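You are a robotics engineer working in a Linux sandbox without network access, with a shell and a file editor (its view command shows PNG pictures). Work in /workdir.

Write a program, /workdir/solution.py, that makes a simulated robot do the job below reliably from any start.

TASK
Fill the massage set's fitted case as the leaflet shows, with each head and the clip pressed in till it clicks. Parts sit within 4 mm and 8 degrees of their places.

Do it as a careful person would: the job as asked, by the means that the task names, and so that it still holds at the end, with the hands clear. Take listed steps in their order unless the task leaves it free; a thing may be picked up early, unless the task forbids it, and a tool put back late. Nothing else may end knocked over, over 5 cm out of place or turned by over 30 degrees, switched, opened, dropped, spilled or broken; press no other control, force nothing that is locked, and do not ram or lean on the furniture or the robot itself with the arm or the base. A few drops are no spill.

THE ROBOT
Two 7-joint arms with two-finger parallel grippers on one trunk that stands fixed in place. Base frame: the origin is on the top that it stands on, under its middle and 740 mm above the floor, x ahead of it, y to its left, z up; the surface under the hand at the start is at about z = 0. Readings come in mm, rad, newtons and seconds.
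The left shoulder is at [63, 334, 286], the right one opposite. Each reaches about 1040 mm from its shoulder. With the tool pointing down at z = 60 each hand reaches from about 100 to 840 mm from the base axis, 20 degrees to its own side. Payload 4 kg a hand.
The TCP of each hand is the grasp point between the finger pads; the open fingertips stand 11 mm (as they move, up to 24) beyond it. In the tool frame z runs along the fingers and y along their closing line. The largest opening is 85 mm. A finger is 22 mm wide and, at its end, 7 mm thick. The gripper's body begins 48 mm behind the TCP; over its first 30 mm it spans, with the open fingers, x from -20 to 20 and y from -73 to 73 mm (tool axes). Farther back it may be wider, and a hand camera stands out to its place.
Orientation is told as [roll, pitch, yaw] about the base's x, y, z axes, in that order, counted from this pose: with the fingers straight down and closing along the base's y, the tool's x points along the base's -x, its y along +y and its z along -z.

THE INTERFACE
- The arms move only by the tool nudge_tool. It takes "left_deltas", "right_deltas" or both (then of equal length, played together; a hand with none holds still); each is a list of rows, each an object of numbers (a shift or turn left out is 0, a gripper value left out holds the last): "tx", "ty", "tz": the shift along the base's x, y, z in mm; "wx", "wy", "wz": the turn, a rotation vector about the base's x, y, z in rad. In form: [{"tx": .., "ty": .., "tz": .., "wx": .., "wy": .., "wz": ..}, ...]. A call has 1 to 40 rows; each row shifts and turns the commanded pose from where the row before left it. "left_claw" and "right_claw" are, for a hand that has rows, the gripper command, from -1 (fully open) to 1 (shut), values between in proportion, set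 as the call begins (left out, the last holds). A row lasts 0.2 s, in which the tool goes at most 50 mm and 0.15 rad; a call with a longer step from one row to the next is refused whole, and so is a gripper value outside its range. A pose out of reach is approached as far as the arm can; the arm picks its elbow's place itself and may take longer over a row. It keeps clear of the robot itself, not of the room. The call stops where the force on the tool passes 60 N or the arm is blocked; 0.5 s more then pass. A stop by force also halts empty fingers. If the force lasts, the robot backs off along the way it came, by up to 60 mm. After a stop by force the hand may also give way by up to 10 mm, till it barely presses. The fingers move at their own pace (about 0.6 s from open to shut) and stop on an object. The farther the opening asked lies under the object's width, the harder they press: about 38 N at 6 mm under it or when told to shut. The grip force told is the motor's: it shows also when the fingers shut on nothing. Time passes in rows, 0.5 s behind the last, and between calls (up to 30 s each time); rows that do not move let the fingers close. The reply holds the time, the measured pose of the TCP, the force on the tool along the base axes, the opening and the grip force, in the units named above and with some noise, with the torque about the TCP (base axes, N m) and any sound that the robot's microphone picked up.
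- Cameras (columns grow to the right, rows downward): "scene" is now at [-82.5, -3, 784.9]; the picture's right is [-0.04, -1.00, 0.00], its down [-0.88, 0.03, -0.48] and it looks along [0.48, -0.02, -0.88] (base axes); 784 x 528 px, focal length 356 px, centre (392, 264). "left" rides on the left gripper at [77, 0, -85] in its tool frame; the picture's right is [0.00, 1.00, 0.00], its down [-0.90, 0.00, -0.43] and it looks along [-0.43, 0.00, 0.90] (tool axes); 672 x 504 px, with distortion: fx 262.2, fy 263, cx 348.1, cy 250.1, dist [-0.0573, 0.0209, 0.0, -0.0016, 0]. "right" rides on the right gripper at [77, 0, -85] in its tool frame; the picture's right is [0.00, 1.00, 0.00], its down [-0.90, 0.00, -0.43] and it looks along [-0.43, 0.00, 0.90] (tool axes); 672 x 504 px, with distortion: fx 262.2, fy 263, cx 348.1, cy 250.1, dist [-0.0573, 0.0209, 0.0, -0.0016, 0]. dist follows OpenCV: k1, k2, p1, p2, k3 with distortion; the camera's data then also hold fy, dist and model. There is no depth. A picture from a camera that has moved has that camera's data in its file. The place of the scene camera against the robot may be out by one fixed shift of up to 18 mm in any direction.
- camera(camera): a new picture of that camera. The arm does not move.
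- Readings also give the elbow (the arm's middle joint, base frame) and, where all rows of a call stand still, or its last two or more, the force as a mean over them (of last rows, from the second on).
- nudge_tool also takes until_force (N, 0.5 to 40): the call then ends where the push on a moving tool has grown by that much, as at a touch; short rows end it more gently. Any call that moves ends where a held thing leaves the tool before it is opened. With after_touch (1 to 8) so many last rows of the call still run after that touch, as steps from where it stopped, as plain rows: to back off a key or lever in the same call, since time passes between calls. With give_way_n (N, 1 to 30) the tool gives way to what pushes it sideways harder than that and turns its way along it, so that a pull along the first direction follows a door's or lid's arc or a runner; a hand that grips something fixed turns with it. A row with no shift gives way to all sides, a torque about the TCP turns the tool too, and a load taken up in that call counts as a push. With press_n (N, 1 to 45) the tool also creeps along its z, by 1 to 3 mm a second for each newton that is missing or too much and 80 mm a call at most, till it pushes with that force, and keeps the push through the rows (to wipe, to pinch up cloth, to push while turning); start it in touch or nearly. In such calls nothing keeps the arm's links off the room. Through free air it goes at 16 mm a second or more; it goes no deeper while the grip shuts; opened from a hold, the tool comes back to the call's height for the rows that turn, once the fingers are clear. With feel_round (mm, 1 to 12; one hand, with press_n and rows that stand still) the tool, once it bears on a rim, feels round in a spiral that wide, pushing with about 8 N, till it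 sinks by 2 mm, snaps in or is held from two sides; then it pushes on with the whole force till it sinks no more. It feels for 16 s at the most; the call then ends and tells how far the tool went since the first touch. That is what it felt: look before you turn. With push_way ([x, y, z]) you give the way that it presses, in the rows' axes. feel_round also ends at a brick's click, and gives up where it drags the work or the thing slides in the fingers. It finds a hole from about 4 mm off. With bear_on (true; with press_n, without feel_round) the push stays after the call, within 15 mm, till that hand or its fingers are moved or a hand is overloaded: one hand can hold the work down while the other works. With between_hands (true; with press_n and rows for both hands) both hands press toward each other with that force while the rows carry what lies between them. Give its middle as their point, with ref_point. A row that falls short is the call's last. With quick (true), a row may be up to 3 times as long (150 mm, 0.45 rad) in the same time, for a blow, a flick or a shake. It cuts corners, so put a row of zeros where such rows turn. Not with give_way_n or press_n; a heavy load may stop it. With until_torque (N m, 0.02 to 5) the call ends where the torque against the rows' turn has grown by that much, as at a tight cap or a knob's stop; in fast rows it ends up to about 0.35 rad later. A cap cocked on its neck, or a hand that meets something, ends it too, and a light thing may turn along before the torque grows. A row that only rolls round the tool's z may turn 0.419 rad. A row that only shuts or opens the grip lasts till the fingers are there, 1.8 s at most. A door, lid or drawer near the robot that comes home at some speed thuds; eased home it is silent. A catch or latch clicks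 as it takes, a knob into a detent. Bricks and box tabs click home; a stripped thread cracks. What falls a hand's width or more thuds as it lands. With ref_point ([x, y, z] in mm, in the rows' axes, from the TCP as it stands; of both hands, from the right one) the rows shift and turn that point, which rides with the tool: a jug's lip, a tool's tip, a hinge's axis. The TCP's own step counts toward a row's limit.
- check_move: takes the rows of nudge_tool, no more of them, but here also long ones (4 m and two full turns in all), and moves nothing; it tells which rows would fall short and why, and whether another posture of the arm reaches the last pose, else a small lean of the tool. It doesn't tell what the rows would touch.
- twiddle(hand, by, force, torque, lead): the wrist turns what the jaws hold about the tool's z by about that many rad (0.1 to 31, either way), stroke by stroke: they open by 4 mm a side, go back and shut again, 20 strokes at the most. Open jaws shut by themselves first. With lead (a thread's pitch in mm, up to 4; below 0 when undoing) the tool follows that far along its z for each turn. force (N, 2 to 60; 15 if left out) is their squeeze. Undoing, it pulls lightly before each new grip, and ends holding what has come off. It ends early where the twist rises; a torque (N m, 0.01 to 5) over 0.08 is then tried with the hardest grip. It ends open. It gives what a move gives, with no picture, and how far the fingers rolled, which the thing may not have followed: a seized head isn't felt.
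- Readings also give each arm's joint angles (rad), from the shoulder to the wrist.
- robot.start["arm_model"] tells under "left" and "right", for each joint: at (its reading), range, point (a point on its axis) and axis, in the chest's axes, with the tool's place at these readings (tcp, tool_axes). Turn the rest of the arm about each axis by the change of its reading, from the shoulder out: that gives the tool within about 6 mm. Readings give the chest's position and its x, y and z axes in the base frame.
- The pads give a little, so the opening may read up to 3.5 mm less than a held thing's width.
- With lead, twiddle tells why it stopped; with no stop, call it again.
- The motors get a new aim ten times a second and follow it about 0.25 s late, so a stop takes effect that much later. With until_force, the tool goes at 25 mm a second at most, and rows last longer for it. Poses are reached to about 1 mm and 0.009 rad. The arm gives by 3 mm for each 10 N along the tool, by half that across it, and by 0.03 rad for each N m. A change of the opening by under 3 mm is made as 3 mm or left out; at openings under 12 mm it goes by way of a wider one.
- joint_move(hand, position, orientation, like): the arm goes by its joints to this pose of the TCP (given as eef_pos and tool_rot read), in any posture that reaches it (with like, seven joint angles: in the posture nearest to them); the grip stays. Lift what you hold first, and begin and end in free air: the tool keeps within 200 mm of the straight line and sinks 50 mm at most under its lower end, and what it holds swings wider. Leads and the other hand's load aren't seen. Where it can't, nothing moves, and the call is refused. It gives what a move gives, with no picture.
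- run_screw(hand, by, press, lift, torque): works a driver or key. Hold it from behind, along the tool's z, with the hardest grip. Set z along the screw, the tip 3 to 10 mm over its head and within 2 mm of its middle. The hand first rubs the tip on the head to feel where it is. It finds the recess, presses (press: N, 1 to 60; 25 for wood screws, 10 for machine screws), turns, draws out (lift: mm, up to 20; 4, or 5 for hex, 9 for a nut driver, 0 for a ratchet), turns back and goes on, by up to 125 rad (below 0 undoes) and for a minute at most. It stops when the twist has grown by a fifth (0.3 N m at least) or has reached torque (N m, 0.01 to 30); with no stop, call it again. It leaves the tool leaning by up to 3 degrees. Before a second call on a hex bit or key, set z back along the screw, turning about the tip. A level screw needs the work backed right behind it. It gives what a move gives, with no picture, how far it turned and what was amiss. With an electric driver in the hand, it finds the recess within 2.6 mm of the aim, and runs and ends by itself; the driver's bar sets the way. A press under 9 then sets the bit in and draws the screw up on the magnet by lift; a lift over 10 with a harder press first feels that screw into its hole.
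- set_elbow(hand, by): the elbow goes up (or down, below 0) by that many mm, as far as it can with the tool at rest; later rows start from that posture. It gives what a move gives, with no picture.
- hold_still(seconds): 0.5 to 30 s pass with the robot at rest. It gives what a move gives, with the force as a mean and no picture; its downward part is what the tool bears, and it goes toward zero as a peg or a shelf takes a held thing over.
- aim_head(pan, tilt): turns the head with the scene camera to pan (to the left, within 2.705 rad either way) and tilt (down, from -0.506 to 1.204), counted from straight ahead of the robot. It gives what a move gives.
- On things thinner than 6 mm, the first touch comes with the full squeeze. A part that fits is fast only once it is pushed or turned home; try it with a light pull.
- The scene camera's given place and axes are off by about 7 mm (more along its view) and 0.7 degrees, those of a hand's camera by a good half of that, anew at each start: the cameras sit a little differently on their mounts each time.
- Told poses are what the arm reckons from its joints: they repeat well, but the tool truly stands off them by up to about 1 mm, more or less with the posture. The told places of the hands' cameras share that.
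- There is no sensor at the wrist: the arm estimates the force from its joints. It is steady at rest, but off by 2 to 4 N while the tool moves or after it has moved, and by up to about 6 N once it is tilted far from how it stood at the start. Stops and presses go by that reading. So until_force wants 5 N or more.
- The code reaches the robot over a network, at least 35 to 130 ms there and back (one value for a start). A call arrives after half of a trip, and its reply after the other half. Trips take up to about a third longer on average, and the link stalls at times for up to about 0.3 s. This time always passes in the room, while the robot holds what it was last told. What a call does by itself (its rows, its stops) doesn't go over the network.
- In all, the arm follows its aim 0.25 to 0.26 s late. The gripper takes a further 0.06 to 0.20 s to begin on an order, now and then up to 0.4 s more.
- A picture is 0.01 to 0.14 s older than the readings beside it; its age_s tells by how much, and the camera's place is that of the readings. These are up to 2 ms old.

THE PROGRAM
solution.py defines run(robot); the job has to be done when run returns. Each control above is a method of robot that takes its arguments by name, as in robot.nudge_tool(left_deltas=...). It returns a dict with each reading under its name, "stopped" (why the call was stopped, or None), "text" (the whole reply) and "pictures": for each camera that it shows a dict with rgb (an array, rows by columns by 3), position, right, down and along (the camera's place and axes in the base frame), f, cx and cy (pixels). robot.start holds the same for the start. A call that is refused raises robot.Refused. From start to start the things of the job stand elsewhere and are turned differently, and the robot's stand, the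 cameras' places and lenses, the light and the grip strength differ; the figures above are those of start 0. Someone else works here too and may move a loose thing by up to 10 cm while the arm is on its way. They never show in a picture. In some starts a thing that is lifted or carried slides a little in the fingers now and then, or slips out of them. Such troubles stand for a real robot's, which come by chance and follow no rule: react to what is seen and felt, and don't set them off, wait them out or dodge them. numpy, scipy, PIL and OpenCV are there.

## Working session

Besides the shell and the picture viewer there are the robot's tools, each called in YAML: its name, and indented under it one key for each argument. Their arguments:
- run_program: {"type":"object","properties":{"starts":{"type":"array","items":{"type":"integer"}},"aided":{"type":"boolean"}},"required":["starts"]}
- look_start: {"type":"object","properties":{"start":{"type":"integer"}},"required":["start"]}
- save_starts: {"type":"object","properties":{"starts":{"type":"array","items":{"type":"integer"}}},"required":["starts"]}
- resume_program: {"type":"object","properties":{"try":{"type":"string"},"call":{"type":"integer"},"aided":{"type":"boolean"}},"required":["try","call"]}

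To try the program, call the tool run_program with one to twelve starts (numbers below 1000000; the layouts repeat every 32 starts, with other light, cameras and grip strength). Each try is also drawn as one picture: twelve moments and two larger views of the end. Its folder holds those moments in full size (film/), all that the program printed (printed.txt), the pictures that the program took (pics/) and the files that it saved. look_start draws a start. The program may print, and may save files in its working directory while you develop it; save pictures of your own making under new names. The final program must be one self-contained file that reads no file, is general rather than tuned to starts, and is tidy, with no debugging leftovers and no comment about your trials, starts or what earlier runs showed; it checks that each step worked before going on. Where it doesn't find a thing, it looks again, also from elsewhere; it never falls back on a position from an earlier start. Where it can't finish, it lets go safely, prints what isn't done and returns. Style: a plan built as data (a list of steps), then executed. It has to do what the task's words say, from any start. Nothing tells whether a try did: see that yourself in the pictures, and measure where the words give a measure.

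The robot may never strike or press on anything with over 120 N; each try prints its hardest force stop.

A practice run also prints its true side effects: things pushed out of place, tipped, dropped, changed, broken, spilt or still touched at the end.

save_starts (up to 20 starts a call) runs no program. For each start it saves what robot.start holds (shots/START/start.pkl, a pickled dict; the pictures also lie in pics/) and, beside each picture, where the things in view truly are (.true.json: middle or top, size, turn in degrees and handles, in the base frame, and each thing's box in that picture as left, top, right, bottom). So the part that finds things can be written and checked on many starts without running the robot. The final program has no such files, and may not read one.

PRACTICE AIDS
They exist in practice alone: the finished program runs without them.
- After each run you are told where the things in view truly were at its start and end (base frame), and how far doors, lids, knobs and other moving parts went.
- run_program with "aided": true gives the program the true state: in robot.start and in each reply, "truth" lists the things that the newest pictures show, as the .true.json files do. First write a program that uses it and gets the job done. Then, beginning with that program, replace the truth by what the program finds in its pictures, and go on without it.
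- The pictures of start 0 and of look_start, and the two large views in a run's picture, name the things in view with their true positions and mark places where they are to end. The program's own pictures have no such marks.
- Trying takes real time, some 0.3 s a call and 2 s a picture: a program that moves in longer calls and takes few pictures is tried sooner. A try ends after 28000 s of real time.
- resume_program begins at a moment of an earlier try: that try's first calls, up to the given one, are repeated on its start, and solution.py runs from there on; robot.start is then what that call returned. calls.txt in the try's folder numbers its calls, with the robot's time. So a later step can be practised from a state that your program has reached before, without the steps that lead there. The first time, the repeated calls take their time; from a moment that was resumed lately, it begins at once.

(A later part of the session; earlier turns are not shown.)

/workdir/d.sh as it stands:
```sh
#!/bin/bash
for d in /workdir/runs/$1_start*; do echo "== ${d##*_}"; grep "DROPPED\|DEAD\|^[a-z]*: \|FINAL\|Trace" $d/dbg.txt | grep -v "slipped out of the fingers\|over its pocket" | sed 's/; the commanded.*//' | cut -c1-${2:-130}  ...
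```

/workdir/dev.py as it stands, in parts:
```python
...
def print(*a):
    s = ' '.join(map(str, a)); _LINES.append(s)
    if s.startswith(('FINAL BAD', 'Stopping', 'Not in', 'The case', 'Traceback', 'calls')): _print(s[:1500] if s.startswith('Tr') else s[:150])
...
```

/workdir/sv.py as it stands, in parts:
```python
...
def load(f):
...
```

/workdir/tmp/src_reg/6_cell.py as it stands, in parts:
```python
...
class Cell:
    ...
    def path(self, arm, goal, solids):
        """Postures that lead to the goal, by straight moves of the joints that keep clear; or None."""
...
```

run_program:
  starts: [132,133,134,135,136,137]
  aided: true

```text
start 132: the program ran to its end; ended at 847 s after 457 calls; force stops 0; side effects: none; picture: runs/043_start132/film.png
truly, at the start (base frame, mm): fitted case middle [389.0, 209.0, 15.0], turned -90.0 degrees; display massage gun middle [153.0, 612.0, 24.0], turned 133.0 degrees; battery pack middle [470.0, 505.0, 18.0], turned 19.0 degrees; charger middle [427.0, -120.0, 32.0], turned 3.0 degrees; oil bottle middle [672.0, -167.0, 38.0], turned -164.0 degrees; ball head middle [276.0, -139.0, 16.0], turned 101.0 degrees; flat head middle [585.0, -82.0, 15.0], turned -155.0 degrees; bullet head middle [352.0, -66.0, 12.0], turned -2.0 degrees; fork head middle [207.0, 48.0, 10.0], turned -30.0 degrees; cushion head middle [519.0, -248.0, 18.0], turned 152.0 degrees; wedge head middle [133.0, -45.0, 11.0], turned -135.0 degrees; dome head middle [267.0, -57.0, 14.0], turned 103.0 degrees; holding clip middle [164.0, 263.0, 10.0], turned -76.0 degrees; leaflet middle [633.0, 222.0, 133.0], turned -88.0 degrees; bulb cage middle [365.0, -375.0, 38.0], turned -90.0 degrees; pink shade middle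 [265.0, -375.0, 9.0], turned -90.0 degrees
truly, at the end (base frame, mm): fitted case middle [389.0, 209.0, 15.0], turned -90.0 degrees; display massage gun middle [361.0, 289.0, 36.0], turned -90.0 degrees; battery pack middle [340.0, 167.0, 30.0], turned -90.0 degrees; charger middle [311.0, 84.0, 44.0], turned 90.0 degrees; oil bottle middle [383.0, 84.0, 50.0], turned -122.0 degrees; ball head middle [471.0, 362.0, 45.0], turned -89.0 degrees; flat head middle [471.0, 311.0, 38.0], turned -51.0 degrees; bullet head middle [471.0, 260.0, 46.0], turned -168.0 degrees; fork head middle [471.0, 209.0, 45.0], turned 90.0 degrees; cushion head middle [471.0, 157.0, 41.0], turned 180.0 degrees; wedge head middle [471.0, 107.0, 45.0], turned 90.0 degrees; dome head middle [471.0, 56.0, 38.0], turned -179.0 degrees; holding clip middle [344.0, 321.0, 39.0], turned 90.0 degrees; leaflet middle [633.0, 222.0, 133.0], turned -88.0 degrees
The case is filled.
calls 457 clock 846.8 real 586 cpu 91

start 133: the program ran to its end; ended at 1032 s after 544 calls; force stops 0; side effects: none; picture: runs/043_start133/film.png
truly, at the start (base frame, mm): fitted case middle [384.0, 136.0, 15.0], turned -90.0 degrees; display massage gun middle [76.0, 175.0, 24.0], turned -101.0 degrees; battery pack middle [343.0, 596.0, 18.0], turned -143.0 degrees; charger middle [327.0, -100.0, 32.0], turned 126.0 degrees; oil bottle middle [595.0, -309.0, 38.0], turned -68.0 degrees; ball head middle [539.0, -175.0, 16.0], turned -158.0 degrees; flat head middle [454.0, -233.0, 15.0], turned 43.0 degrees; bullet head middle [98.0, -51.0, 12.0], turned -111.0 degrees; fork head middle [343.0, -196.0, 10.0], turned 53.0 degrees; cushion head middle [472.0, -319.0, 18.0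], turned -105.0 degrees; wedge head middle [336.0, -307.0, 11.0], turned -92.0 degrees; dome head middle [209.0, -171.0, 14.0], turned -107.0 degrees; holding clip middle [475.0, 455.0, 10.0], turned 111.0 degrees; leaflet middle [631.0, 94.0, 133.0], turned -86.0 degrees; bulb cage middle [365.0, -425.0, 38.0], turned -90.0 degrees
truly, at the end (base frame, mm): fitted case middle [385.0, 136.0, 15.0], turned -90.0 degrees; display massage gun middle [356.0, 216.0, 36.0], turned -90.0 degrees; battery pack middle [337.0, 94.0, 30.0], turned 92.0 degrees; charger middle [308.0, 10.0, 44.0], turned 91.0 degrees; oil bottle middle [382.0, 11.0, 50.0], turned -32.0 degrees; ball head middle [465.0, 289.0, 45.0], turned 79.0 degrees; flat head middle [466.0, 238.0, 38.0], turned -163.0 degrees; bullet head middle [466.0, 187.0, 46.0], turned -57.0 degrees; fork head middle [467.0, 136.0, 45.0], turned 90.0 degrees; cushion head middle [467.0, 85.0, 41.0], turned 53.0 degrees; wedge head middle [467.0, 34.0, 45.0], turned 90.0 degrees; dome head middle [467.0, -17.0, 38.0], turned -180.0 degrees; holding clip middle [339.0, 247.0, 39.0], turned 90.0 degrees; leaflet middle [631.0, 94.0, 133.0], turned -86.0 degrees; bulb cage middle [365.0, -425.0, 38.0], turned -90.0 degrees
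The case is filled.
calls 544 clock 1031.3 real 681 cpu 136

start 134: the program ran to its end; ended at 898 s after 479 calls; force stops 0; side effects: none; picture: runs/043_start134/film.png
truly, at the start (base frame, mm): fitted case middle [350.0, 237.0, 15.0], turned -87.0 degrees; display massage gun middle [189.0, 611.0, 24.0], turned 127.0 degrees; battery pack middle [517.0, 533.0, 18.0], turned -92.0 degrees; charger middle [475.0, -145.0, 32.0], turned -139.0 degrees; oil bottle middle [316.0, -244.0, 38.0], turned -123.0 degrees; ball head middle [139.0, -102.0, 16.0], turned -175.0 degrees; flat head middle [369.0, -117.0, 15.0], turned 162.0 degrees; bullet head middle [260.0, -129.0, 12.0], turned 140.0 degrees; fork head middle [436.0, -27.0, 10.0], turned 144.0 degrees; cushion head middle [547.0, -223.0, 18.0], turned 111.0 degrees; wedge head middle [300.0, -32.0, 11.0], turned 41.0 degrees; dome head middle [241.0, -219.0, 14.0], turned -24.0 degrees; holding clip middle [100.0, 223.0, 10.0], turned -89.0 degrees; leaflet middle [586.0, 220.0, 133.0], turned -90.0 degrees; bulb cage middle [315.0, -325.0, 38.0], turned -90.0 degrees; bulb cage middle [315.0, -415.0, 38.0], turned -90.0 degrees
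truly, at the end (base frame, mm): fitted case middle [350.0, 237.0, 15.0], turned -87.0 degrees; display massage gun middle [319.0, 316.0, 36.0], turned -87.0 degrees; battery pack middle [303.0, 194.0, 30.0], turned -87.0 degrees; charger middle [278.0, 109.0, 44.0], turned -87.0 degrees; oil bottle middle [351.0, 112.0, 50.0], turned -75.0 degrees; ball head middle [425.0, 394.0, 45.0], turned -86.0 degrees; flat head middle [427.0, 343.0, 38.0], turned -137.0 degrees; bullet head middle [429.0, 292.0, 46.0], turned -120.0 degrees; fork head middle [432.0, 241.0, 45.0], turned 93.0 degrees; cushion head middle [434.0, 190.0, 41.0], turned -177.0 degrees; wedge head middle [436.0, 139.0, 45.0], turned 92.0 degrees; dome head middle [439.0, 88.0, 38.0], turned -177.0 degrees; holding clip middle [300.0, 347.0, 39.0], turned 93.0 degrees; leaflet middle [586.0, 220.0, 133.0], turned -90.0 degrees; bulb cage middle [415.0, -470.0, 38.0], turned -90.0 degrees; bulb cage middle [315.0, -415.0, 38.0], turned -90.0 degrees
The case is filled.
calls 479 clock 897.8 real 597 cpu 106

start 135: the program ran to its end; ended at 951 s after 489 calls; force stops 0; side effects: none; picture: runs/043_start135/film.png
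truly, at the start (base frame, mm): fitted case middle [370.0, -130.0, 15.0], turned -90.0 degrees; display massage gun middle [276.0, 187.0, 24.0], turned 86.0 degrees; battery pack middle [190.0, -90.0, 18.0], turned -4.0 degrees; oil bottle middle [444.0, -375.0, 38.0], turned -3.0 degrees; ball head middle [165.0, -242.0, 16.0], turned -152.0 degrees; flat head middle [448.0, -562.0, 15.0], turned -58.0 degrees; bullet head middle [225.0, -373.0, 12.0], turned 118.0 degrees; fork head middle [347.0, -523.0, 10.0], turned 151.0 degrees; cushion head middle [378.0, -414.0, 18.0], turned -45.0 degrees; wedge head middle [257.0, -552.0, 11.0], turned -1.0 degrees; dome head middle [189.0, -488.0, 14.0], turned -66.0 degrees; holding clip middle [484.0, 184.0, 10.0], turned -127.0 degrees; bulb cage middle [365.0, -675.0, 38.0], turned -90.0 degrees; bulb cage middle [365.0, -765.0, 38.0], turned -90.0 degrees; bulb cage middle [465.0, -820.0, 38.0], turned -90.0 degrees; pink shade middle [265.0, -675.0, 9.0], turned -90.0 degrees
truly, at the end (base frame, mm): fitted case middle [370.0, -130.0, 15.0], turned -90.0 degrees; display massage gun middle [341.0, -50.0, 36.0], turned -91.0 degrees; battery pack middle [321.0, -171.0, 30.0], turned 90.0 degrees; charger middle [293.0, -254.0, 44.0], turned -90.0 degrees; oil bottle middle [366.0, -254.0, 50.0], turned 12.0 degrees; ball head middle [452.0, 23.0, 45.0], turned -180.0 degrees; flat head middle [452.0, -28.0, 38.0], turned 97.0 degrees; bullet head middle [452.0, -79.0, 46.0], turned 179.0 degrees; fork head middle [452.0, -130.0, 45.0], turned 90.0 degrees; cushion head middle [452.0, -181.0, 41.0], turned 177.0 degrees; wedge head middle [452.0, -232.0, 45.0], turned 90.0 degrees; dome head middle [452.0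, -283.0, 38.0], turned 170.0 degrees; holding clip middle [325.0, -18.0, 39.0], turned 90.0 degrees; leaflet middle [631.0, -146.0, 133.0], turned -87.0 degrees
The case is filled.
calls 489 clock 950.9 real 620 cpu 106

start 136: the program ran to its end; ended at 958 s after 524 calls; force stops 0; side effects: none; picture: runs/043_start136/film.png
truly, at the start (base frame, mm): fitted case middle [324.0, 207.0, 15.0], turned -91.0 degrees; display massage gun middle [72.0, 481.0, 24.0], turned 177.0 degrees; battery pack middle [426.0, 593.0, 18.0], turned 26.0 degrees; charger middle [115.0, -4.0, 32.0], turned 108.0 degrees; oil bottle middle [234.0, -139.0, 38.0], turned 117.0 degrees; ball head middle [69.0, -227.0, 16.0], turned 84.0 degrees; flat head middle [351.0, -149.0, 15.0], turned 15.0 degrees; bullet head middle [423.0, -149.0, 12.0], turned 64.0 degrees; fork head middle [596.0, 36.0, 10.0], turned -62.0 degrees; cushion head middle [514.0, -150.0, 18.0], turned -135.0 degrees; wedge head middle [356.0, -236.0, 11.0], turned -93.0 degrees; dome head middle [503.0, 26.0, 14.0], turned -77.0 degrees; holding clip middle [73.0, 205.0, 10.0], turned 27.0 degrees; leaflet middle [574.0, 305.0, 133.0], turned -85.0 degrees; bulb cage middle [315.0, -325.0, 38.0], turned -90.0 degrees; bulb cage middle [315.0, -415.0, 38.0], turned -90.0 degrees
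truly, at the end (base frame, mm): fitted case middle [324.0, 206.0, 15.0], turned -91.0 degrees; display massage gun middle [301.0, 285.0, 36.0], turned -91.0 degrees; battery pack middle [275.0, 166.0, 30.0], turned -91.0 degrees; charger middle [244.0, 84.0, 44.0], turned 89.0 degrees; oil bottle middle [316.0, 81.0, 50.0], turned 103.0 degrees; ball head middle [409.0, 358.0, 45.0], turned -88.0 degrees; flat head middle [408.0, 307.0, 38.0], turned -44.0 degrees; bullet head middle [407.0, 256.0, 46.0], turned -135.0 degrees; fork head middle [406.0, 205.0, 45.0], turned 88.0 degrees; cushion head middle [405.0, 153.0, 41.0], turned 178.0 degrees; wedge head middle [404.0, 103.0, 45.0], turned 89.0 degrees; dome head middle [403.0, 52.0, 38.0], turned 180.0 degrees; holding clip middle [281.0, 319.0, 39.0], turned 89.0 degrees; leaflet middle [574.0, 305.0, 133.0], turned -85.0 degrees; bulb cage middle [315.0, -325.0, 38.0], turned -90.0 degrees; bulb cage middle [315.0, -415.0, 38.0], turned -90.0 degrees
The case is filled.
FINAL BAD ['gun'] gun 4.2/0/0 clip 0.1/0/0 ball 0.6/0/0 flat 0.5/1/0 bullet 0.5/1/0 fork 0.4/0/1 cushion 0.6/1/0 wedge 0.5/1/0 dome 0.7/0/0 battery 0.
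calls 524 clock 958.2 real 627 cpu 106

start 137: the program ran to its end; ended at 819 s after 463 calls; force stops 0; side effects: none; picture: runs/043_start137/film.png
truly, at the start (base frame, mm): fitted case middle [397.0, 163.0, 15.0], turned -94.0 degrees; display massage gun middle [311.0, 569.0, 24.0], turned -87.0 degrees; battery pack middle [466.0, 479.0, 18.0], turned 160.0 degrees; charger middle [454.0, -155.0, 32.0], turned 175.0 degrees; oil bottle middle [299.0, -325.0, 38.0], turned -173.0 degrees; ball head middle [203.0, -110.0, 16.0], turned 97.0 degrees; flat head middle [406.0, -307.0, 15.0], turned -33.0 degrees; bullet head middle [398.0, -235.0, 12.0], turned 43.0 degrees; fork head middle [193.0, 103.0, 10.0], turned -70.0 degrees; cushion head middle [666.0, -178.0, 18.0], turned 17.0 degrees; wedge head middle [61.0, -240.0, 11.0], turned -71.0 degrees; dome head middle [357.0, -128.0, 14.0], turned 112.0 degrees; holding clip middle [312.0, 420.0, 10.0], turned -176.0 degrees; leaflet middle [649.0, 144.0, 133.0], turned -90.0 degrees; bulb cage middle [365.0, -425.0, 38.0], turned -90.0 degrees; pink shade middle [265.0, -425.0, 9.0], turned -90.0 degrees
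truly, at the end (base frame, mm): fitted case middle [397.0, 163.0, 15.0], turned -94.0 degrees; display massage gun middle [375.0, 245.0, 36.0], turned -93.0 degrees; battery pack middle [345.0, 125.0, 30.0], turned 86.0 degrees; charger middle [312.0, 44.0, 44.0], turned -93.0 degrees; oil bottle middle [382.0, 38.0, 50.0], turned -141.0 degrees; ball head middle [489.0, 310.0, 45.0], turned -100.0 degrees; flat head middle [485.0, 259.0, 38.0], turned -128.0 degrees; bullet head middle [482.0, 208.0, 46.0], turned 176.0 degrees; fork head middle [479.0, 158.0, 45.0], turned 86.0 degrees; cushion head middle [475.0, 107.0, 41.0], turned -102.0 degrees; wedge head middle [472.0, 56.0, 45.0], turned 87.0 degrees; dome head middle [469.0, 5.0, 38.0], turned 169.0 degrees; holding clip middle [359.0, 278.0, 39.0], turned 86.0 degrees; bulb cage middle [365.0, -425.0, 38.0], turned -90.0 degrees; bulb cage middle [365.0, -515.0, 38.0], turned -90.0 degrees; bulb cage middle [465.0, -570.0, 38.0], turned -90.0 degrees
The case is filled.
calls 463 clock 818.8 real 563 cpu 96
```

```bash
cd /workdir && ./d.sh 043 200; sed -n 1,45p runs/043_start136/dbg.txt | cut -c1-170; cat dev.py | grep -n "FINAL" -B22 -A3 | head -60
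```

```text
== start132
 1 FINAL OK gun 0.7/0/0 clip 0.1/0/0 ball 0.0/0/0 flat 0.0/1/0 bullet 0.0/1/0 fork 0.0/0/0 cushion 1.0/1/0 wedge 0.0/1/0 dome 0.5/0/0 battery 1.1/0/0 charger 0.0/0/0 bottle 1.1/0/0
== start133
 1 bullet: the bullet is not where it was
 1 cushion: the right arm did not get through: stopped (right hand): the held thing left the tool
 1 FINAL OK gun 1.2/0/0 clip 1.5/0/0 ball 2.0/1/0 flat 1.0/1/0 bullet 1.0/0/0 fork 0.0/1/0 cushion 0.0/0/0 wedge 0.0/0/0 dome 0.5/0/0 battery 1.5/0/2 charger 1.4/0/1 bottle 2.1/0/0
== start134
 1 bullet: the bullet is not where it was
 1 FINAL OK gun 1.2/0/0 clip 0.9/0/0 ball 1.1/1/0 flat 0.5/1/0 bullet 0.3/0/0 fork 0.3/0/0 cushion 0.7/1/0 wedge 1.3/1/1 dome 1.1/1/0 battery 0.7/0/0 charger 1.1/0/0 bottle 0.7/0/0
== start135
 1 FINAL OK gun 1.2/0/1 clip 0.1/0/0 ball 0.0/0/0 flat 0.0/1/0 bullet 0.0/1/0 fork 0.0/0/0 cushion 0.0/0/0 wedge 0.0/0/0 dome 0.5/1/0 battery 0.5/0/0 charger 1.4/0/0 bottle 1.5/0/0
== start136
 1 FINAL BAD ['gun'] gun 4.2/0/0 clip 0.1/0/0 ball 0.6/0/0 flat 0.5/1/0 bullet 0.5/1/0 fork 0.4/0/1 cushion 0.6/1/0 wedge 0.5/1/0 dome 0.7/0/0 battery 0.9/0/0 charger 1.6/0/0 bottle 1.0/0/0
== start137
 1 FINAL OK gun 0.5/0/1 clip 0.9/0/0 ball 0.5/0/0 flat 0.9/0/0 bullet 0.4/1/0 fork 0.7/0/0 cushion 0.6/0/0 wedge 0.6/0/1 dome 1.1/0/0 battery 0.8/0/0 charger 1.6/0/1 bottle 1.5/0/0
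[8 23s] park left
[11 29s] park left
[37 88s] stock {'gun': 1, 'clip': 1, 'ball': 1, 'flat': 2, 'bullet': 1, 'fork': 1, 'cushion': 1, 'wedge': 1, 'dome': 1, 'battery': 1, 'charger': 1, 'bottle': 1} clutter 3
[37 88s] ===== gun
[37 88s] stroke left gun at [104. 482.  40.] lean 30 w 38 cost 16.1
[41 128s]  refit (0.62 n203 1.4/1.0) [ 0.4  0.2 -0.1]
[44 133s]  refit (0.74 n144 0.9/0.5) [-0.3 -0.4 -0.2]
[47 138s] stroke left gun at [ 552. -308.   40.] lean 30 w 38 cost 0.6
[47 138s] park right
[51 150s]  load 1 (0.23 n51 0.0/0.0) (0.70 n153 0.5/1.3) [-0.5 -0.3  0.2  0.7  0.2  1. ] err [ 0.9  0.5 -0.1] tilt 0/0 gap 38.1
[53 156s]  feel {} miss [ 0.03 -0.51  7.94] F [ 0.2  0.4 -3.2] gap 38.1 True bottom -0.1
[56 161s] stroke right gun at [ 553. -317.   42.] lean 0 w 38 cost 0.9
[57 163s] park left
[60 171s]  refit (0.87 n291 1.4/1.1) [ 1.3 -0.3 -0. ]
[63 176s]  refit (0.80 n265 0.9/0.2) [ 0.5  0.1 -0. ]
[67 181s] stroke right gun at [305. 321.  54.] lean 0 w 38 cost 0.4
[67 181s] park left
[71 190s]  load 1 (0.27 n59 0.0/0.0) (0.41 n88 0.3/1.6) (0.21 n30 7.6/7.9) +13 [ 1.8 -1.4 -2.2  0.2 -8.7 -0.6] err [1.  1.6 3.6] tilt 9/4 gap 38.1
[71 190s] stroke right gun at [302. 319.  52.] lean 9 w 38 cost 0.1
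[73 194s]  load 1 (0.84 n215 0.0/0.0) (0.89 n230 0.3/0.1) [ 0.   0.3 -0.1  0.   0.1  0.1] err [0.  1.  4.2] tilt 0/6 gap 38.1
[83 203s]  feel {'force': 10, 'step': 3} miss [ 1.03 -0.4  15.88] F [-1.2  0.6 -2.7] gap 38.1 True bottom 16.8
   TEXT 84 nudge_tool ['the right tool went since the first touch: [1.4, -2.0, -3.0]']
[88 226s] stroke left gun at [347. 347.  84.] lean 0 w 0 cost 0.8
[89 228s] park right
[93 238s]  feel {} miss [ 0.09 -0.17 14.7 ] F [-0.6 -0.2 -0.5] gap 0.0 True None
[95 240s] stroke left gun at [345. 242.  84.] lean 0 w 0 cost 0.4
[98 245s]  feel {} miss [-0.03 -0.18 15.1 ] F [-1.3  0.7  0.2] gap 0.0 True None
[100 247s] stroke right gun at [232. 322.  84.] lean 0 w 0 cost 0.5
[101 249s] park left
[105 260s]  feel {} miss [-0.36 -0.21 14.8 ] F [-0.8  0.7 -0.5] gap 0.0 True None
[107 262s]  SEAT gun
[107 262s] ===== clip
[107 262s] stroke right clip at [ 82. 186.  27.] lean 0 w 9 cost 13.6
[111 271s]  refit (0.74 n177 0.7/0.4) [-0.8  0.2 -0.3]
[114 276s]  refit (0.86 n259 1.2/0.2) [ 0.   0.8 -0.3]
[117 280s] stroke right clip at [315. -71.  27.] lean 0 w 9 cost 0.4
[119 286s]  load 1 (0.29 n62 0.0/0.0) (0.95 n199 3.2/0.4) [ 2.5  0.5  1.8 -0.4  0.2 -0.1] err [1.1 1.9 1.9] tilt 90/90 gap 10.1
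[121 291s]  feel {} miss [ 0.    0.23 10.  ] F [-0.4  0.9  0. ] gap 10.1 True bottom 11.7
[124 296s] stroke left clip at [304. -22.  27.] lean 0 w 8 cost 4.0
[125 299s] park right
[128 307s]  refit (0.72 n190 1.1/0.3) [ 0.1  1.1 -0. ]
[131 312s]  refit (0.90 n318 0.2/0.2) [-0.1  0.9 -0. ]
[134 316s] handover [407.  20. 164.] [ 55.  37.  17.  69. -69. -69.]
[139 332s]  load 2 (0.52 n259 0.0/0.0) (0.94 n467 2.9/2.2) [ 0.5  1.2 -1.9 -0.2 -2.2  0.1] err [-0.6  1.9  0.3] tilt 47/45 gap 8.1
[148 341s]  load 2 (0.59 n266 0.0/0.0) (0.95 n417 0.7/1.2) [ 0.7 -1.1  0.2 -1.1 -0.   0.4] err [-0.   1.3  0.2] tilt 46/45 gap 19.9
1-
2-# ======================================================================== practice wrapper
3-import pickle as _pickle, time as _time, traceback as _tb
4-np.set_printoptions(precision=2, suppress=True, linewidth=220)
5-_print, _LINES = print, []
6-def print(*a):
7-    s = ' '.join(map(str, a)); _LINES.append(s)
8:    if s.startswith(('FINAL BAD', 'Stopping', 'Not in', 'The case', 'Traceback', 'calls')): _print(s[:1500] if s.startswith('Tr') else s[:150])
9-class _Spy:
10-    def __init__(s, robot):
11-        s.r, s.Refused, s.start, s.log, s.n, s.truth, s.clock = robot, robot.Refused, robot.start, [], 0, {}, 0
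--
32-    SPY = _Spy(robot); t0 = _time.time()
33-    try:
34-        _run(SPY)
35-        if 'truth' in robot.start: _final()
36-    except Exception: print(_tb.format_exc())
37-    finally:
38-        _pickle.dump(SPY.log, open('log.pkl', 'wb')); _pickle.dump(globals().get('REC'), open('rec.pkl', 'wb'))
39-        print('calls', SPY.n, 'clock', SPY.clock, 'real', round(_time.time() - t0), 'cpu', round(_time.process_time()))
40-        open('dbg.txt', 'w').write('\n'.join(_LINES) + '\n')
41-_KEY = dict(gun='display massage gun', battery='battery pack', charger='charger', bottle='oil bottle', clip='holding clip')
42-def _tru(n): return SPY.truth.get(_KEY.get(n, n + ' head'))
43-def _final():
44-    SPY.truth = {}
45-    for c in ('left', 'right', 'scene'): SPY.camera(camera=c)
46-    c = SPY.truth['fitted case']; C = shift(*c['centre'][:2]) @ turn('z', c['yaw']); out = []; bad = []
47-    for n, p in PARTS.items():
48-        t = _tru(n)
49-        if not t: out.append(n + ' unseen'); continue
50-        e = np.linalg.norm(carry(C @ p.place, p.middle) - t['centre']); per = {0: 0, 1: 360, 2: 180}[p.turns]
51-        y = per and abs((t['yaw'] - c['yaw'] + per / 2) % per - per / 2)
52-        out.append(f"{n} {e:.1f}/{t['tilt']}/{y:.0f}")
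53-        if e > 3.5 or t['tilt'] > 6 or y > 6: bad.append(n)
54:    print('FINAL', 'BAD ' + str(bad) if bad else 'OK', ' '.join(out))
55-def _say(*a): print(f'[{SPY.n} {SPY.clock:.0f}s]', *a)
56-def _wrap(cls, name, before=None, after=None):
57-    f = getattr(cls, name)
```

```bash
cd /workdir && cat > tmp/gun1.py <<'EOF'
import sys,pickle,numpy as np
f=sys.argv[1]
sys.path.insert(0,'/workdir')
log=pickle.load(open(f'/workdir/runs/{f}/log.pkl','rb')); last={}
for n,nm,kw,r in log:
    for t in r.get('truth') or []:
        if t['name'] in ('display massage gun','fitted case','holding clip'):
            k=(tuple(t['centre']),t['yaw'],t.get('tilt'))
            if last.get(t['name'])!=k and (t['centre'][2]<60): print(n,nm,t['name'],k)
            last[t['name']]=k
EOF
timeout 100 python tmp/gun1.py 043_start136; grep -h FINAL runs/0[34]*/dbg.txt | sed 's/.*gun \([0-9.]*\)\/.*/\1/' | sort -n | awk '{a[NR]=$1} END{for(i=1;i<=NR;i++) printf a[i]" "}'
```

```text
0 start fitted case ((324.0, 207.0, 15.0), -91.0, 0)
0 start display massage gun ((72.0, 481.0, 24.0), 177.0, 0)
0 start holding clip ((73.0, 205.0, 10.0), 27.0, 90)
45 nudge_tool display massage gun ((74.0, 481.0, 24.0), 176.0, 0)
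46 nudge_tool display massage gun ((73.0, 481.0, 49.0), 176.0, 0)
53 nudge_tool display massage gun ((519.0, -311.0, 24.0), -180.0, 0)
54 nudge_tool display massage gun ((519.0, -311.0, 24.0), -179.0, 0)
65 nudge_tool display massage gun ((520.0, -311.0, 49.0), -179.0, 0)
76 nudge_tool display massage gun ((297.0, 287.0, 53.0), -91.0, 6)
78 nudge_tool display massage gun ((299.0, 288.0, 54.0), -91.0, 6)
80 nudge_tool display massage gun ((298.0, 287.0, 52.0), -91.0, 6)
81 camera display massage gun ((298.0, 287.0, 53.0), -91.0, 6)
82 nudge_tool display massage gun ((298.0, 287.0, 54.0), -91.0, 6)
83 nudge_tool display massage gun ((300.0, 286.0, 37.0), -91.0, 3)
84 nudge_tool fitted case ((324.0, 206.0, 15.0), -91.0, 0)
84 nudge_tool display massage gun ((301.0, 285.0, 36.0), -91.0, 0)
116 nudge_tool holding clip ((72.0, 205.0, 35.0), 27.0, 90)
121 nudge_tool holding clip ((294.0, -62.0, 10.0), 60.0, 90)
132 nudge_tool holding clip ((294.0, -61.0, 10.0), 59.0, 90)
133 nudge_tool holding clip ((294.0, -61.0, 35.0), 59.0, 90)
157 nudge_tool holding clip ((281.0, 319.0, 41.0), 89.0, 1)
158 nudge_tool holding clip ((281.0, 319.0, 39.0), 89.0, 0)
0.1 0.1 0.4 0.5 0.5 0.6 0.6 0.6 0.6 0.6 0.7 0.7 0.7 0.7 0.8 0.9 0.9 0.9 1.0 1.0 1.0 1.0 1.0 1.0 1.0 1.2 1.2 1.2 1.2 1.2 1.2 1.2 1.2 1.2 1.2 1.2 1.2 1.3 1.4 1.4 1.4 1.4 1.4 1.6 1.6 1.6 1.6 1.7 1.7 1.8 1.8 2.0 2.0 2.0 2.1 2.1 2.2 2.2 2.4 2.6 2.6 2.9 3.4 3.4 4.2 
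```

run_program:
  starts: [138,139,140,141,142,143]
  aided: true

```text
start 138: the program ran to its end; ended at 987 s after 521 calls; force stops 0; side effects: none; picture: runs/044_start138/film.png
truly, at the start (base frame, mm): fitted case middle [320.0, 55.0, 15.0], turned -176.0 degrees; display massage gun middle [152.0, 544.0, 24.0], turned 177.0 degrees; battery pack middle [441.0, 309.0, 18.0], turned -12.0 degrees; charger middle [540.0, -410.0, 32.0], turned 14.0 degrees; oil bottle middle [445.0, -208.0, 38.0], turned 75.0 degrees; ball head middle [307.0, -254.0, 16.0], turned -120.0 degrees; flat head middle [462.0, -111.0, 15.0], turned 156.0 degrees; bullet head middle [445.0, -359.0, 12.0], turned -132.0 degrees; fork head middle [271.0, -138.0, 10.0], turned 9.0 degrees; cushion head middle [609.0, -221.0, 18.0], turned 35.0 degrees; wedge head middle [161.0, -265.0, 11.0], turned -63.0 degrees; dome head middle [514.0, -312.0, 14.0], turned 77.0 degrees; holding clip middle [206.0, 294.0, 10.0], turned -158.0 degrees; leaflet middle [642.0, 134.0, 133.0], turned -90.0 degrees; bulb cage middle [365.0, -425.0, 38.0], turned -90.0 degrees; pink shade middle [265.0, -425.0, 9.0], turned -90.0 degrees
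truly, at the end (base frame, mm): fitted case middle [320.0, 55.0, 15.0], turned -177.0 degrees; display massage gun middle [399.0, 87.0, 36.0], turned -176.0 degrees; battery pack middle [277.0, 102.0, 30.0], turned 4.0 degrees; charger middle [191.0, 126.0, 44.0], turned -176.0 degrees; oil bottle middle [194.0, 53.0, 50.0], turned 85.0 degrees; ball head middle [478.0, -17.0, 45.0], turned -131.0 degrees; flat head middle [427.0, -21.0, 38.0], turned 130.0 degrees; bullet head middle [376.0, -24.0, 46.0], turned 82.0 degrees; fork head middle [325.0, -27.0, 45.0], turned -177.0 degrees; cushion head middle [275.0, -30.0, 41.0], turned 1.0 degrees; wedge head middle [223.0, -33.0, 45.0], turned -176.0 degrees; dome head middle [173.0, -36.0, 38.0], turned 80.0 degrees; holding clip middle [429.0, 107.0, 39.0], turned 4.0 degrees; leaflet middle [642.0, 134.0, 133.0], turned -90.0 degrees
The case is filled.
calls 521 clock 986.5 real 675 cpu 117

start 139: the program ran to its end; ended at 925 s after 489 calls; force stops 0; side effects: none; picture: runs/044_start139/film.png
truly, at the start (base frame, mm): fitted case middle [353.0, 105.0, 15.0], turned -91.0 degrees; display massage gun middle [280.0, 468.0, 24.0], turned 40.0 degrees; battery pack middle [432.0, 467.0, 18.0], turned 175.0 degrees; charger middle [370.0, -351.0, 32.0], turned -70.0 degrees; oil bottle middle [270.0, -255.0, 38.0], turned 34.0 degrees; ball head middle [89.0, -230.0, 16.0], turned 0.0 degrees; flat head middle [303.0, -149.0, 15.0], turned -65.0 degrees; bullet head middle [571.0, -133.0, 12.0], turned 96.0 degrees; fork head middle [449.0, -147.0, 10.0], turned -74.0 degrees; cushion head middle [440.0, -232.0, 18.0], turned -91.0 degrees; wedge head middle [189.0,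 -251.0, 11.0], turned 1.0 degrees; dome head middle [158.0, -60.0, 14.0], turned 59.0 degrees; holding clip middle [448.0, 352.0, 10.0], turned -16.0 degrees; leaflet middle [628.0, 218.0, 133.0], turned -90.0 degrees; bulb cage middle [365.0, -425.0, 38.0], turned -90.0 degrees; bulb cage middle [365.0, -515.0, 38.0], turned -90.0 degrees
truly, at the end (base frame, mm): fitted case middle [353.0, 105.0, 15.0], turned -91.0 degrees; display massage gun middle [327.0, 186.0, 36.0], turned -91.0 degrees; battery pack middle [303.0, 65.0, 30.0], turned 89.0 degrees; charger middle [272.0, -18.0, 44.0], turned -91.0 degrees; oil bottle middle [345.0, -21.0, 50.0], turned 81.0 degrees; ball head middle [438.0, 257.0, 45.0], turned -91.0 degrees; flat head middle [437.0, 205.0, 38.0], turned 71.0 degrees; bullet head middle [436.0, 155.0, 46.0], turned 171.0 degrees; fork head middle [435.0, 103.0, 45.0], turned 89.0 degrees; cushion head middle [433.0, 52.0, 41.0], turned 179.0 degrees; wedge head middle [433.0, 2.0, 45.0], turned 89.0 degrees; dome head middle [431.0, -49.0, 38.0], turned 177.0 degrees; holding clip middle [310.0, 218.0, 39.0], turned 89.0 degrees; bulb cage middle [365.0, -425.0, 38.0], turned -90.0 degrees; bulb cage middle [365.0, -515.0, 38.0], turned -90.0 degrees; leaflet middle [628.0, 218.0, 133.0], turned -90.0 degrees
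The case is filled.
calls 489 clock 924.9 real 643 cpu 108

start 140: the program ran to its end; ended at 853 s after 473 calls; force stops 0; side effects: none; picture: runs/044_start140/film.png
truly, at the start (base frame, mm): fitted case middle [388.0, 72.0, 15.0], turned -91.0 degrees; display massage gun middle [270.0, 494.0, 24.0], turned 133.0 degrees; battery pack middle [495.0, 406.0, 18.0], turned -23.0 degrees; charger middle [496.0, -161.0, 32.0], turned 85.0 degrees; oil bottle middle [416.0, -212.0, 38.0], turned 108.0 degrees; ball head middle [271.0, -259.0, 16.0], turned 125.0 degrees; flat head middle [601.0, -348.0, 15.0], turned -10.0 degrees; bullet head middle [489.0, -311.0, 12.0], turned -19.0 degrees; fork head middle [121.0, -63.0, 10.0], turned 83.0 degrees; cushion head middle [117.0, -233.0, 18.0], turned 105.0 degrees; wedge head middle [372.0, -352.0, 11.0], turned 49.0 degrees; dome head middle [227.0, -53.0, 14.0], turned -39.0 degrees; holding clip middle [72.0, 179.0, 10.0], turned 65.0 degrees; bulb cage middle [365.0, -475.0, 38.0], turned -90.0 degrees; leaflet middle [640.0, 110.0, 133.0], turned -89.0 degrees; bulb cage middle [365.0, -565.0, 38.0], turned -90.0 degrees
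truly, at the end (base frame, mm): fitted case middle [388.0, 72.0, 15.0], turned -91.0 degrees; display massage gun middle [363.0, 153.0, 36.0], turned -91.0 degrees; battery pack middle [339.0, 32.0, 30.0], turned -91.0 degrees; charger middle [309.0, -53.0, 44.0], turned 90.0 degrees; oil bottle middle [382.0, -54.0, 50.0], turned -177.0 degrees; ball head middle [473.0, 224.0, 45.0], turned -90.0 degrees; flat head middle [472.0, 173.0, 38.0], turned -146.0 degrees; bullet head middle [471.0, 121.0, 46.0], turned 169.0 degrees; fork head middle [471.0, 71.0, 45.0], turned 89.0 degrees; cushion head middle [470.0, 20.0, 41.0], turned -167.0 degrees; wedge head middle [469.0, -31.0, 45.0], turned 89.0 degrees; dome head middle [468.0, -82.0, 38.0], turned 104.0 degrees; holding clip middle [345.0, 185.0, 39.0], turned 90.0 degrees; leaflet middle [640.0, 110.0, 133.0], turned -89.0 degrees
The case is filled.
calls 473 clock 852.5 real 594 cpu 96

start 141: the program ran to its end; ended at 882 s after 474 calls; force stops 0; side effects: none; picture: runs/044_start141/film.png
truly, at the start (base frame, mm): fitted case middle [385.0, 83.0, 15.0], turned -93.0 degrees; display massage gun middle [316.0, 403.0, 24.0], turned -172.0 degrees; battery pack middle [474.0, 442.0, 18.0], turned -61.0 degrees; charger middle [207.0, -359.0, 32.0], turned -126.0 degrees; oil bottle middle [187.0, -261.0, 38.0], turned 152.0 degrees; ball head middle [325.0, -263.0, 16.0], turned 30.0 degrees; flat head middle [350.0, -180.0, 15.0], turned -2.0 degrees; bullet head middle [512.0, -169.0, 12.0], turned 162.0 degrees; fork head middle [419.0, -178.0, 10.0], turned -80.0 degrees; cushion head middle [380.0, -351.0, 18.0], turned 88.0 degrees; wedge head middle [210.0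, -118.0, 11.0], turned -89.0 degrees; dome head middle [417.0, -244.0, 14.0], turned 16.0 degrees; holding clip middle [106.0, 194.0, 10.0], turned 132.0 degrees; leaflet middle [639.0, 97.0, 133.0], turned -88.0 degrees; bulb cage middle [365.0, -475.0, 38.0], turned -90.0 degrees; pink shade middle [265.0, -475.0, 9.0], turned -90.0 degrees
truly, at the end (base frame, mm): fitted case middle [385.0, 83.0, 15.0], turned -93.0 degrees; display massage gun middle [361.0, 165.0, 36.0], turned -94.0 degrees; battery pack middle [334.0, 46.0, 30.0], turned -93.0 degrees; charger middle [301.0, -36.0, 44.0], turned -93.0 degrees; oil bottle middle [373.0, -42.0, 50.0], turned -174.0 degrees; ball head middle [474.0, 232.0, 45.0], turned -139.0 degrees; flat head middle [472.0, 181.0, 38.0], turned -160.0 degrees; bullet head middle [469.0, 129.0, 46.0], turned 176.0 degrees; fork head middle [466.0, 79.0, 45.0], turned 88.0 degrees; cushion head middle [464.0, 28.0, 41.0], turned 177.0 degrees; wedge head middle [461.0, -23.0, 45.0], turned 88.0 degrees; dome head middle [458.0, -74.0, 38.0], turned 167.0 degrees; holding clip middle [345.0, 198.0, 39.0], turned 87.0 degrees; leaflet middle [639.0, 97.0, 133.0], turned -88.0 degrees; bulb cage middle [365.0, -475.0, 38.0], turned -90.0 degrees
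The case is filled.
calls 474 clock 882.0 real 607 cpu 100

start 142: the program ran to its end; ended at 979 s after 517 calls; force stops 0; side effects: none; picture: runs/044_start142/film.png
truly, at the start (base frame, mm): fitted case middle [323.0, 281.0, 15.0], turned 178.0 degrees; display massage gun middle [106.0, 545.0, 24.0], turned -86.0 degrees; battery pack middle [459.0, 474.0, 18.0], turned 75.0 degrees; charger middle [455.0, -298.0, 32.0], turned -94.0 degrees; oil bottle middle [393.0, 92.0, 38.0], turned 152.0 degrees; ball head middle [362.0, -131.0, 16.0], turned 157.0 degrees; flat head middle [509.0, -124.0, 15.0], turned 17.0 degrees; bullet head middle [474.0, -215.0, 12.0], turned 151.0 degrees; fork head middle [315.0, 6.0, 10.0], turned -104.0 degrees; cushion head middle [579.0, -172.0, 18.0], turned -95.0 degrees; wedge head middle [218.0, -12.0, 11.0], turned -121.0 degrees; dome head middle [267.0, -262.0, 14.0], turned 179.0 degrees; holding clip middle [445.0, 608.0, 10.0], turned 106.0 degrees; leaflet middle [636.0, 170.0, 133.0], turned -90.0 degrees; bulb cage middle [365.0, -375.0, 38.0], turned -90.0 degrees; pink shade middle [265.0, -375.0, 9.0], turned -90.0 degrees
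truly, at the end (base frame, mm): fitted case middle [323.0, 281.0, 15.0], turned 178.0 degrees; display massage gun middle [405.0, 306.0, 36.0], turned 178.0 degrees; battery pack middle [284.0, 332.0, 30.0], turned 178.0 degrees; charger middle [202.0, 364.0, 44.0], turned -2.0 degrees; oil bottle middle [199.0, 290.0, 50.0], turned -177.0 degrees; ball head middle [472.0, 193.0, 45.0], turned 179.0 degrees; flat head middle [422.0, 195.0, 38.0], turned -137.0 degrees; bullet head middle [371.0, 197.0, 46.0], turned -92.0 degrees; fork head middle [319.0, 199.0, 45.0], turned 177.0 degrees; cushion head middle [268.0, 201.0, 41.0], turned 94.0 degrees; wedge head middle [218.0, 204.0, 45.0], turned 178.0 degrees; dome head middle [167.0, 206.0, 38.0], turned -91.0 degrees; holding clip middle [437.0, 321.0, 39.0], turned 178.0 degrees
The case is filled.
calls 517 clock 978.6 real 641 cpu 110

start 143: the program ran to its end; ended at 858 s after 470 calls; force stops 0; side effects: none; picture: runs/044_start143/film.png
truly, at the start (base frame, mm): fitted case middle [394.0, 170.0, 15.0], turned -88.0 degrees; display massage gun middle [288.0, 607.0, 24.0], turned 95.0 degrees; battery pack middle [501.0, 467.0, 18.0], turned -48.0 degrees; charger middle [170.0, -245.0, 32.0], turned 55.0 degrees; oil bottle middle [410.0, -124.0, 38.0], turned 171.0 degrees; ball head middle [140.0, -100.0, 16.0], turned -6.0 degrees; flat head middle [413.0, -193.0, 15.0], turned -179.0 degrees; bullet head middle [240.0, -251.0, 12.0], turned -110.0 degrees; fork head middle [483.0, -106.0, 10.0], turned 0.0 degrees; cushion head middle [609.0, -187.0, 18.0], turned -100.0 degrees; wedge head middle [280.0, -109.0, 11.0], turned 169.0 degrees; dome head middle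 [407.0, -263.0, 14.0], turned 177.0 degrees; holding clip middle [175.0, 255.0, 10.0], turned -93.0 degrees; bulb cage middle [365.0, -375.0, 38.0], turned -90.0 degrees; bulb cage middle [365.0, -465.0, 38.0], turned -90.0 degrees; leaflet middle [643.0, 134.0, 133.0], turned -90.0 degrees
truly, at the end (base frame, mm): fitted case middle [394.0, 170.0, 15.0], turned -88.0 degrees; display massage gun middle [362.0, 249.0, 36.0], turned -88.0 degrees; battery pack middle [347.0, 127.0, 30.0], turned -87.0 degrees; charger middle [321.0, 42.0, 44.0], turned 93.0 degrees; oil bottle middle [395.0, 46.0, 50.0], turned 161.0 degrees; ball head middle [470.0, 327.0, 45.0], turned 134.0 degrees; flat head middle [472.0, 276.0, 38.0], turned -134.0 degrees; bullet head middle [474.0, 225.0, 46.0], turned -177.0 degrees; fork head middle [476.0, 174.0, 45.0], turned 93.0 degrees; cushion head middle [478.0, 123.0, 41.0], turned -178.0 degrees; wedge head middle [480.0, 72.0, 45.0], turned 92.0 degrees; dome head middle [482.0, 21.0, 38.0], turned 176.0 degrees; holding clip middle [344.0, 280.0, 39.0], turned 92.0 degrees; leaflet middle [643.0, 134.0, 133.0], turned -90.0 degrees
The case is filled.
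calls 470 clock 857.4 real 607 cpu 97
```

```bash
cd /workdir && ./d.sh 044 200
```

```text
== start138
 1 cushion: the cushion is not where it was
 1 FINAL OK gun 0.2/0/1 clip 1.3/0/1 ball 2.1/0/0 flat 1.0/1/0 bullet 0.8/1/0 fork 0.7/0/0 cushion 1.7/1/0 wedge 1.0/0/1 dome 1.9/0/0 battery 0.7/0/1 charger 0.4/0/1 bottle 1.1/0/0
== start139
 1 clip: the clip is not where it was
 1 FINAL OK gun 0.6/0/0 clip 0.1/0/0 ball 0.6/0/0 flat 0.6/1/0 bullet 0.5/1/0 fork 0.6/1/0 cushion 1.2/1/0 wedge 0.5/1/0 dome 1.5/0/0 battery 0.6/0/0 charger 1.0/0/0 bottle 1.5/0/0
== start140
 1 FINAL OK gun 1.6/0/0 clip 0.1/0/1 ball 0.6/1/0 flat 0.5/0/0 bullet 0.6/1/0 fork 1.1/1/0 cushion 1.0/0/0 wedge 0.9/0/0 dome 0.9/1/0 battery 0.9/0/0 charger 1.8/0/1 bottle 1.7/0/0
== start141
 1 FINAL OK gun 0.3/0/1 clip 1.2/0/0 ball 1.0/1/0 flat 0.5/1/0 bullet 0.8/1/0 fork 0.9/0/1 cushion 0.3/0/0 wedge 0.6/0/1 dome 1.0/0/0 battery 1.5/0/0 charger 1.8/0/0 bottle 0.8/0/0
== start142
 1 cushion: the cushion is not where it was
 1 FINAL OK gun 0.4/0/0 clip 1.1/0/0 ball 1.3/0/0 flat 0.5/1/0 bullet 0.3/1/0 fork 1.1/0/1 cushion 1.2/1/0 wedge 1.4/0/0 dome 1.7/0/0 battery 0.8/0/0 charger 1.4/0/0 bottle 1.0/0/0
== start143
 1 FINAL OK gun 1.4/0/0 clip 1.2/0/0 ball 1.4/0/0 flat 1.3/1/0 bullet 1.2/1/0 fork 1.1/0/1 cushion 1.1/1/0 wedge 1.2/0/0 dome 1.4/1/0 battery 0.8/0/1 charger 0.7/0/1 bottle 2.0/0/0
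```

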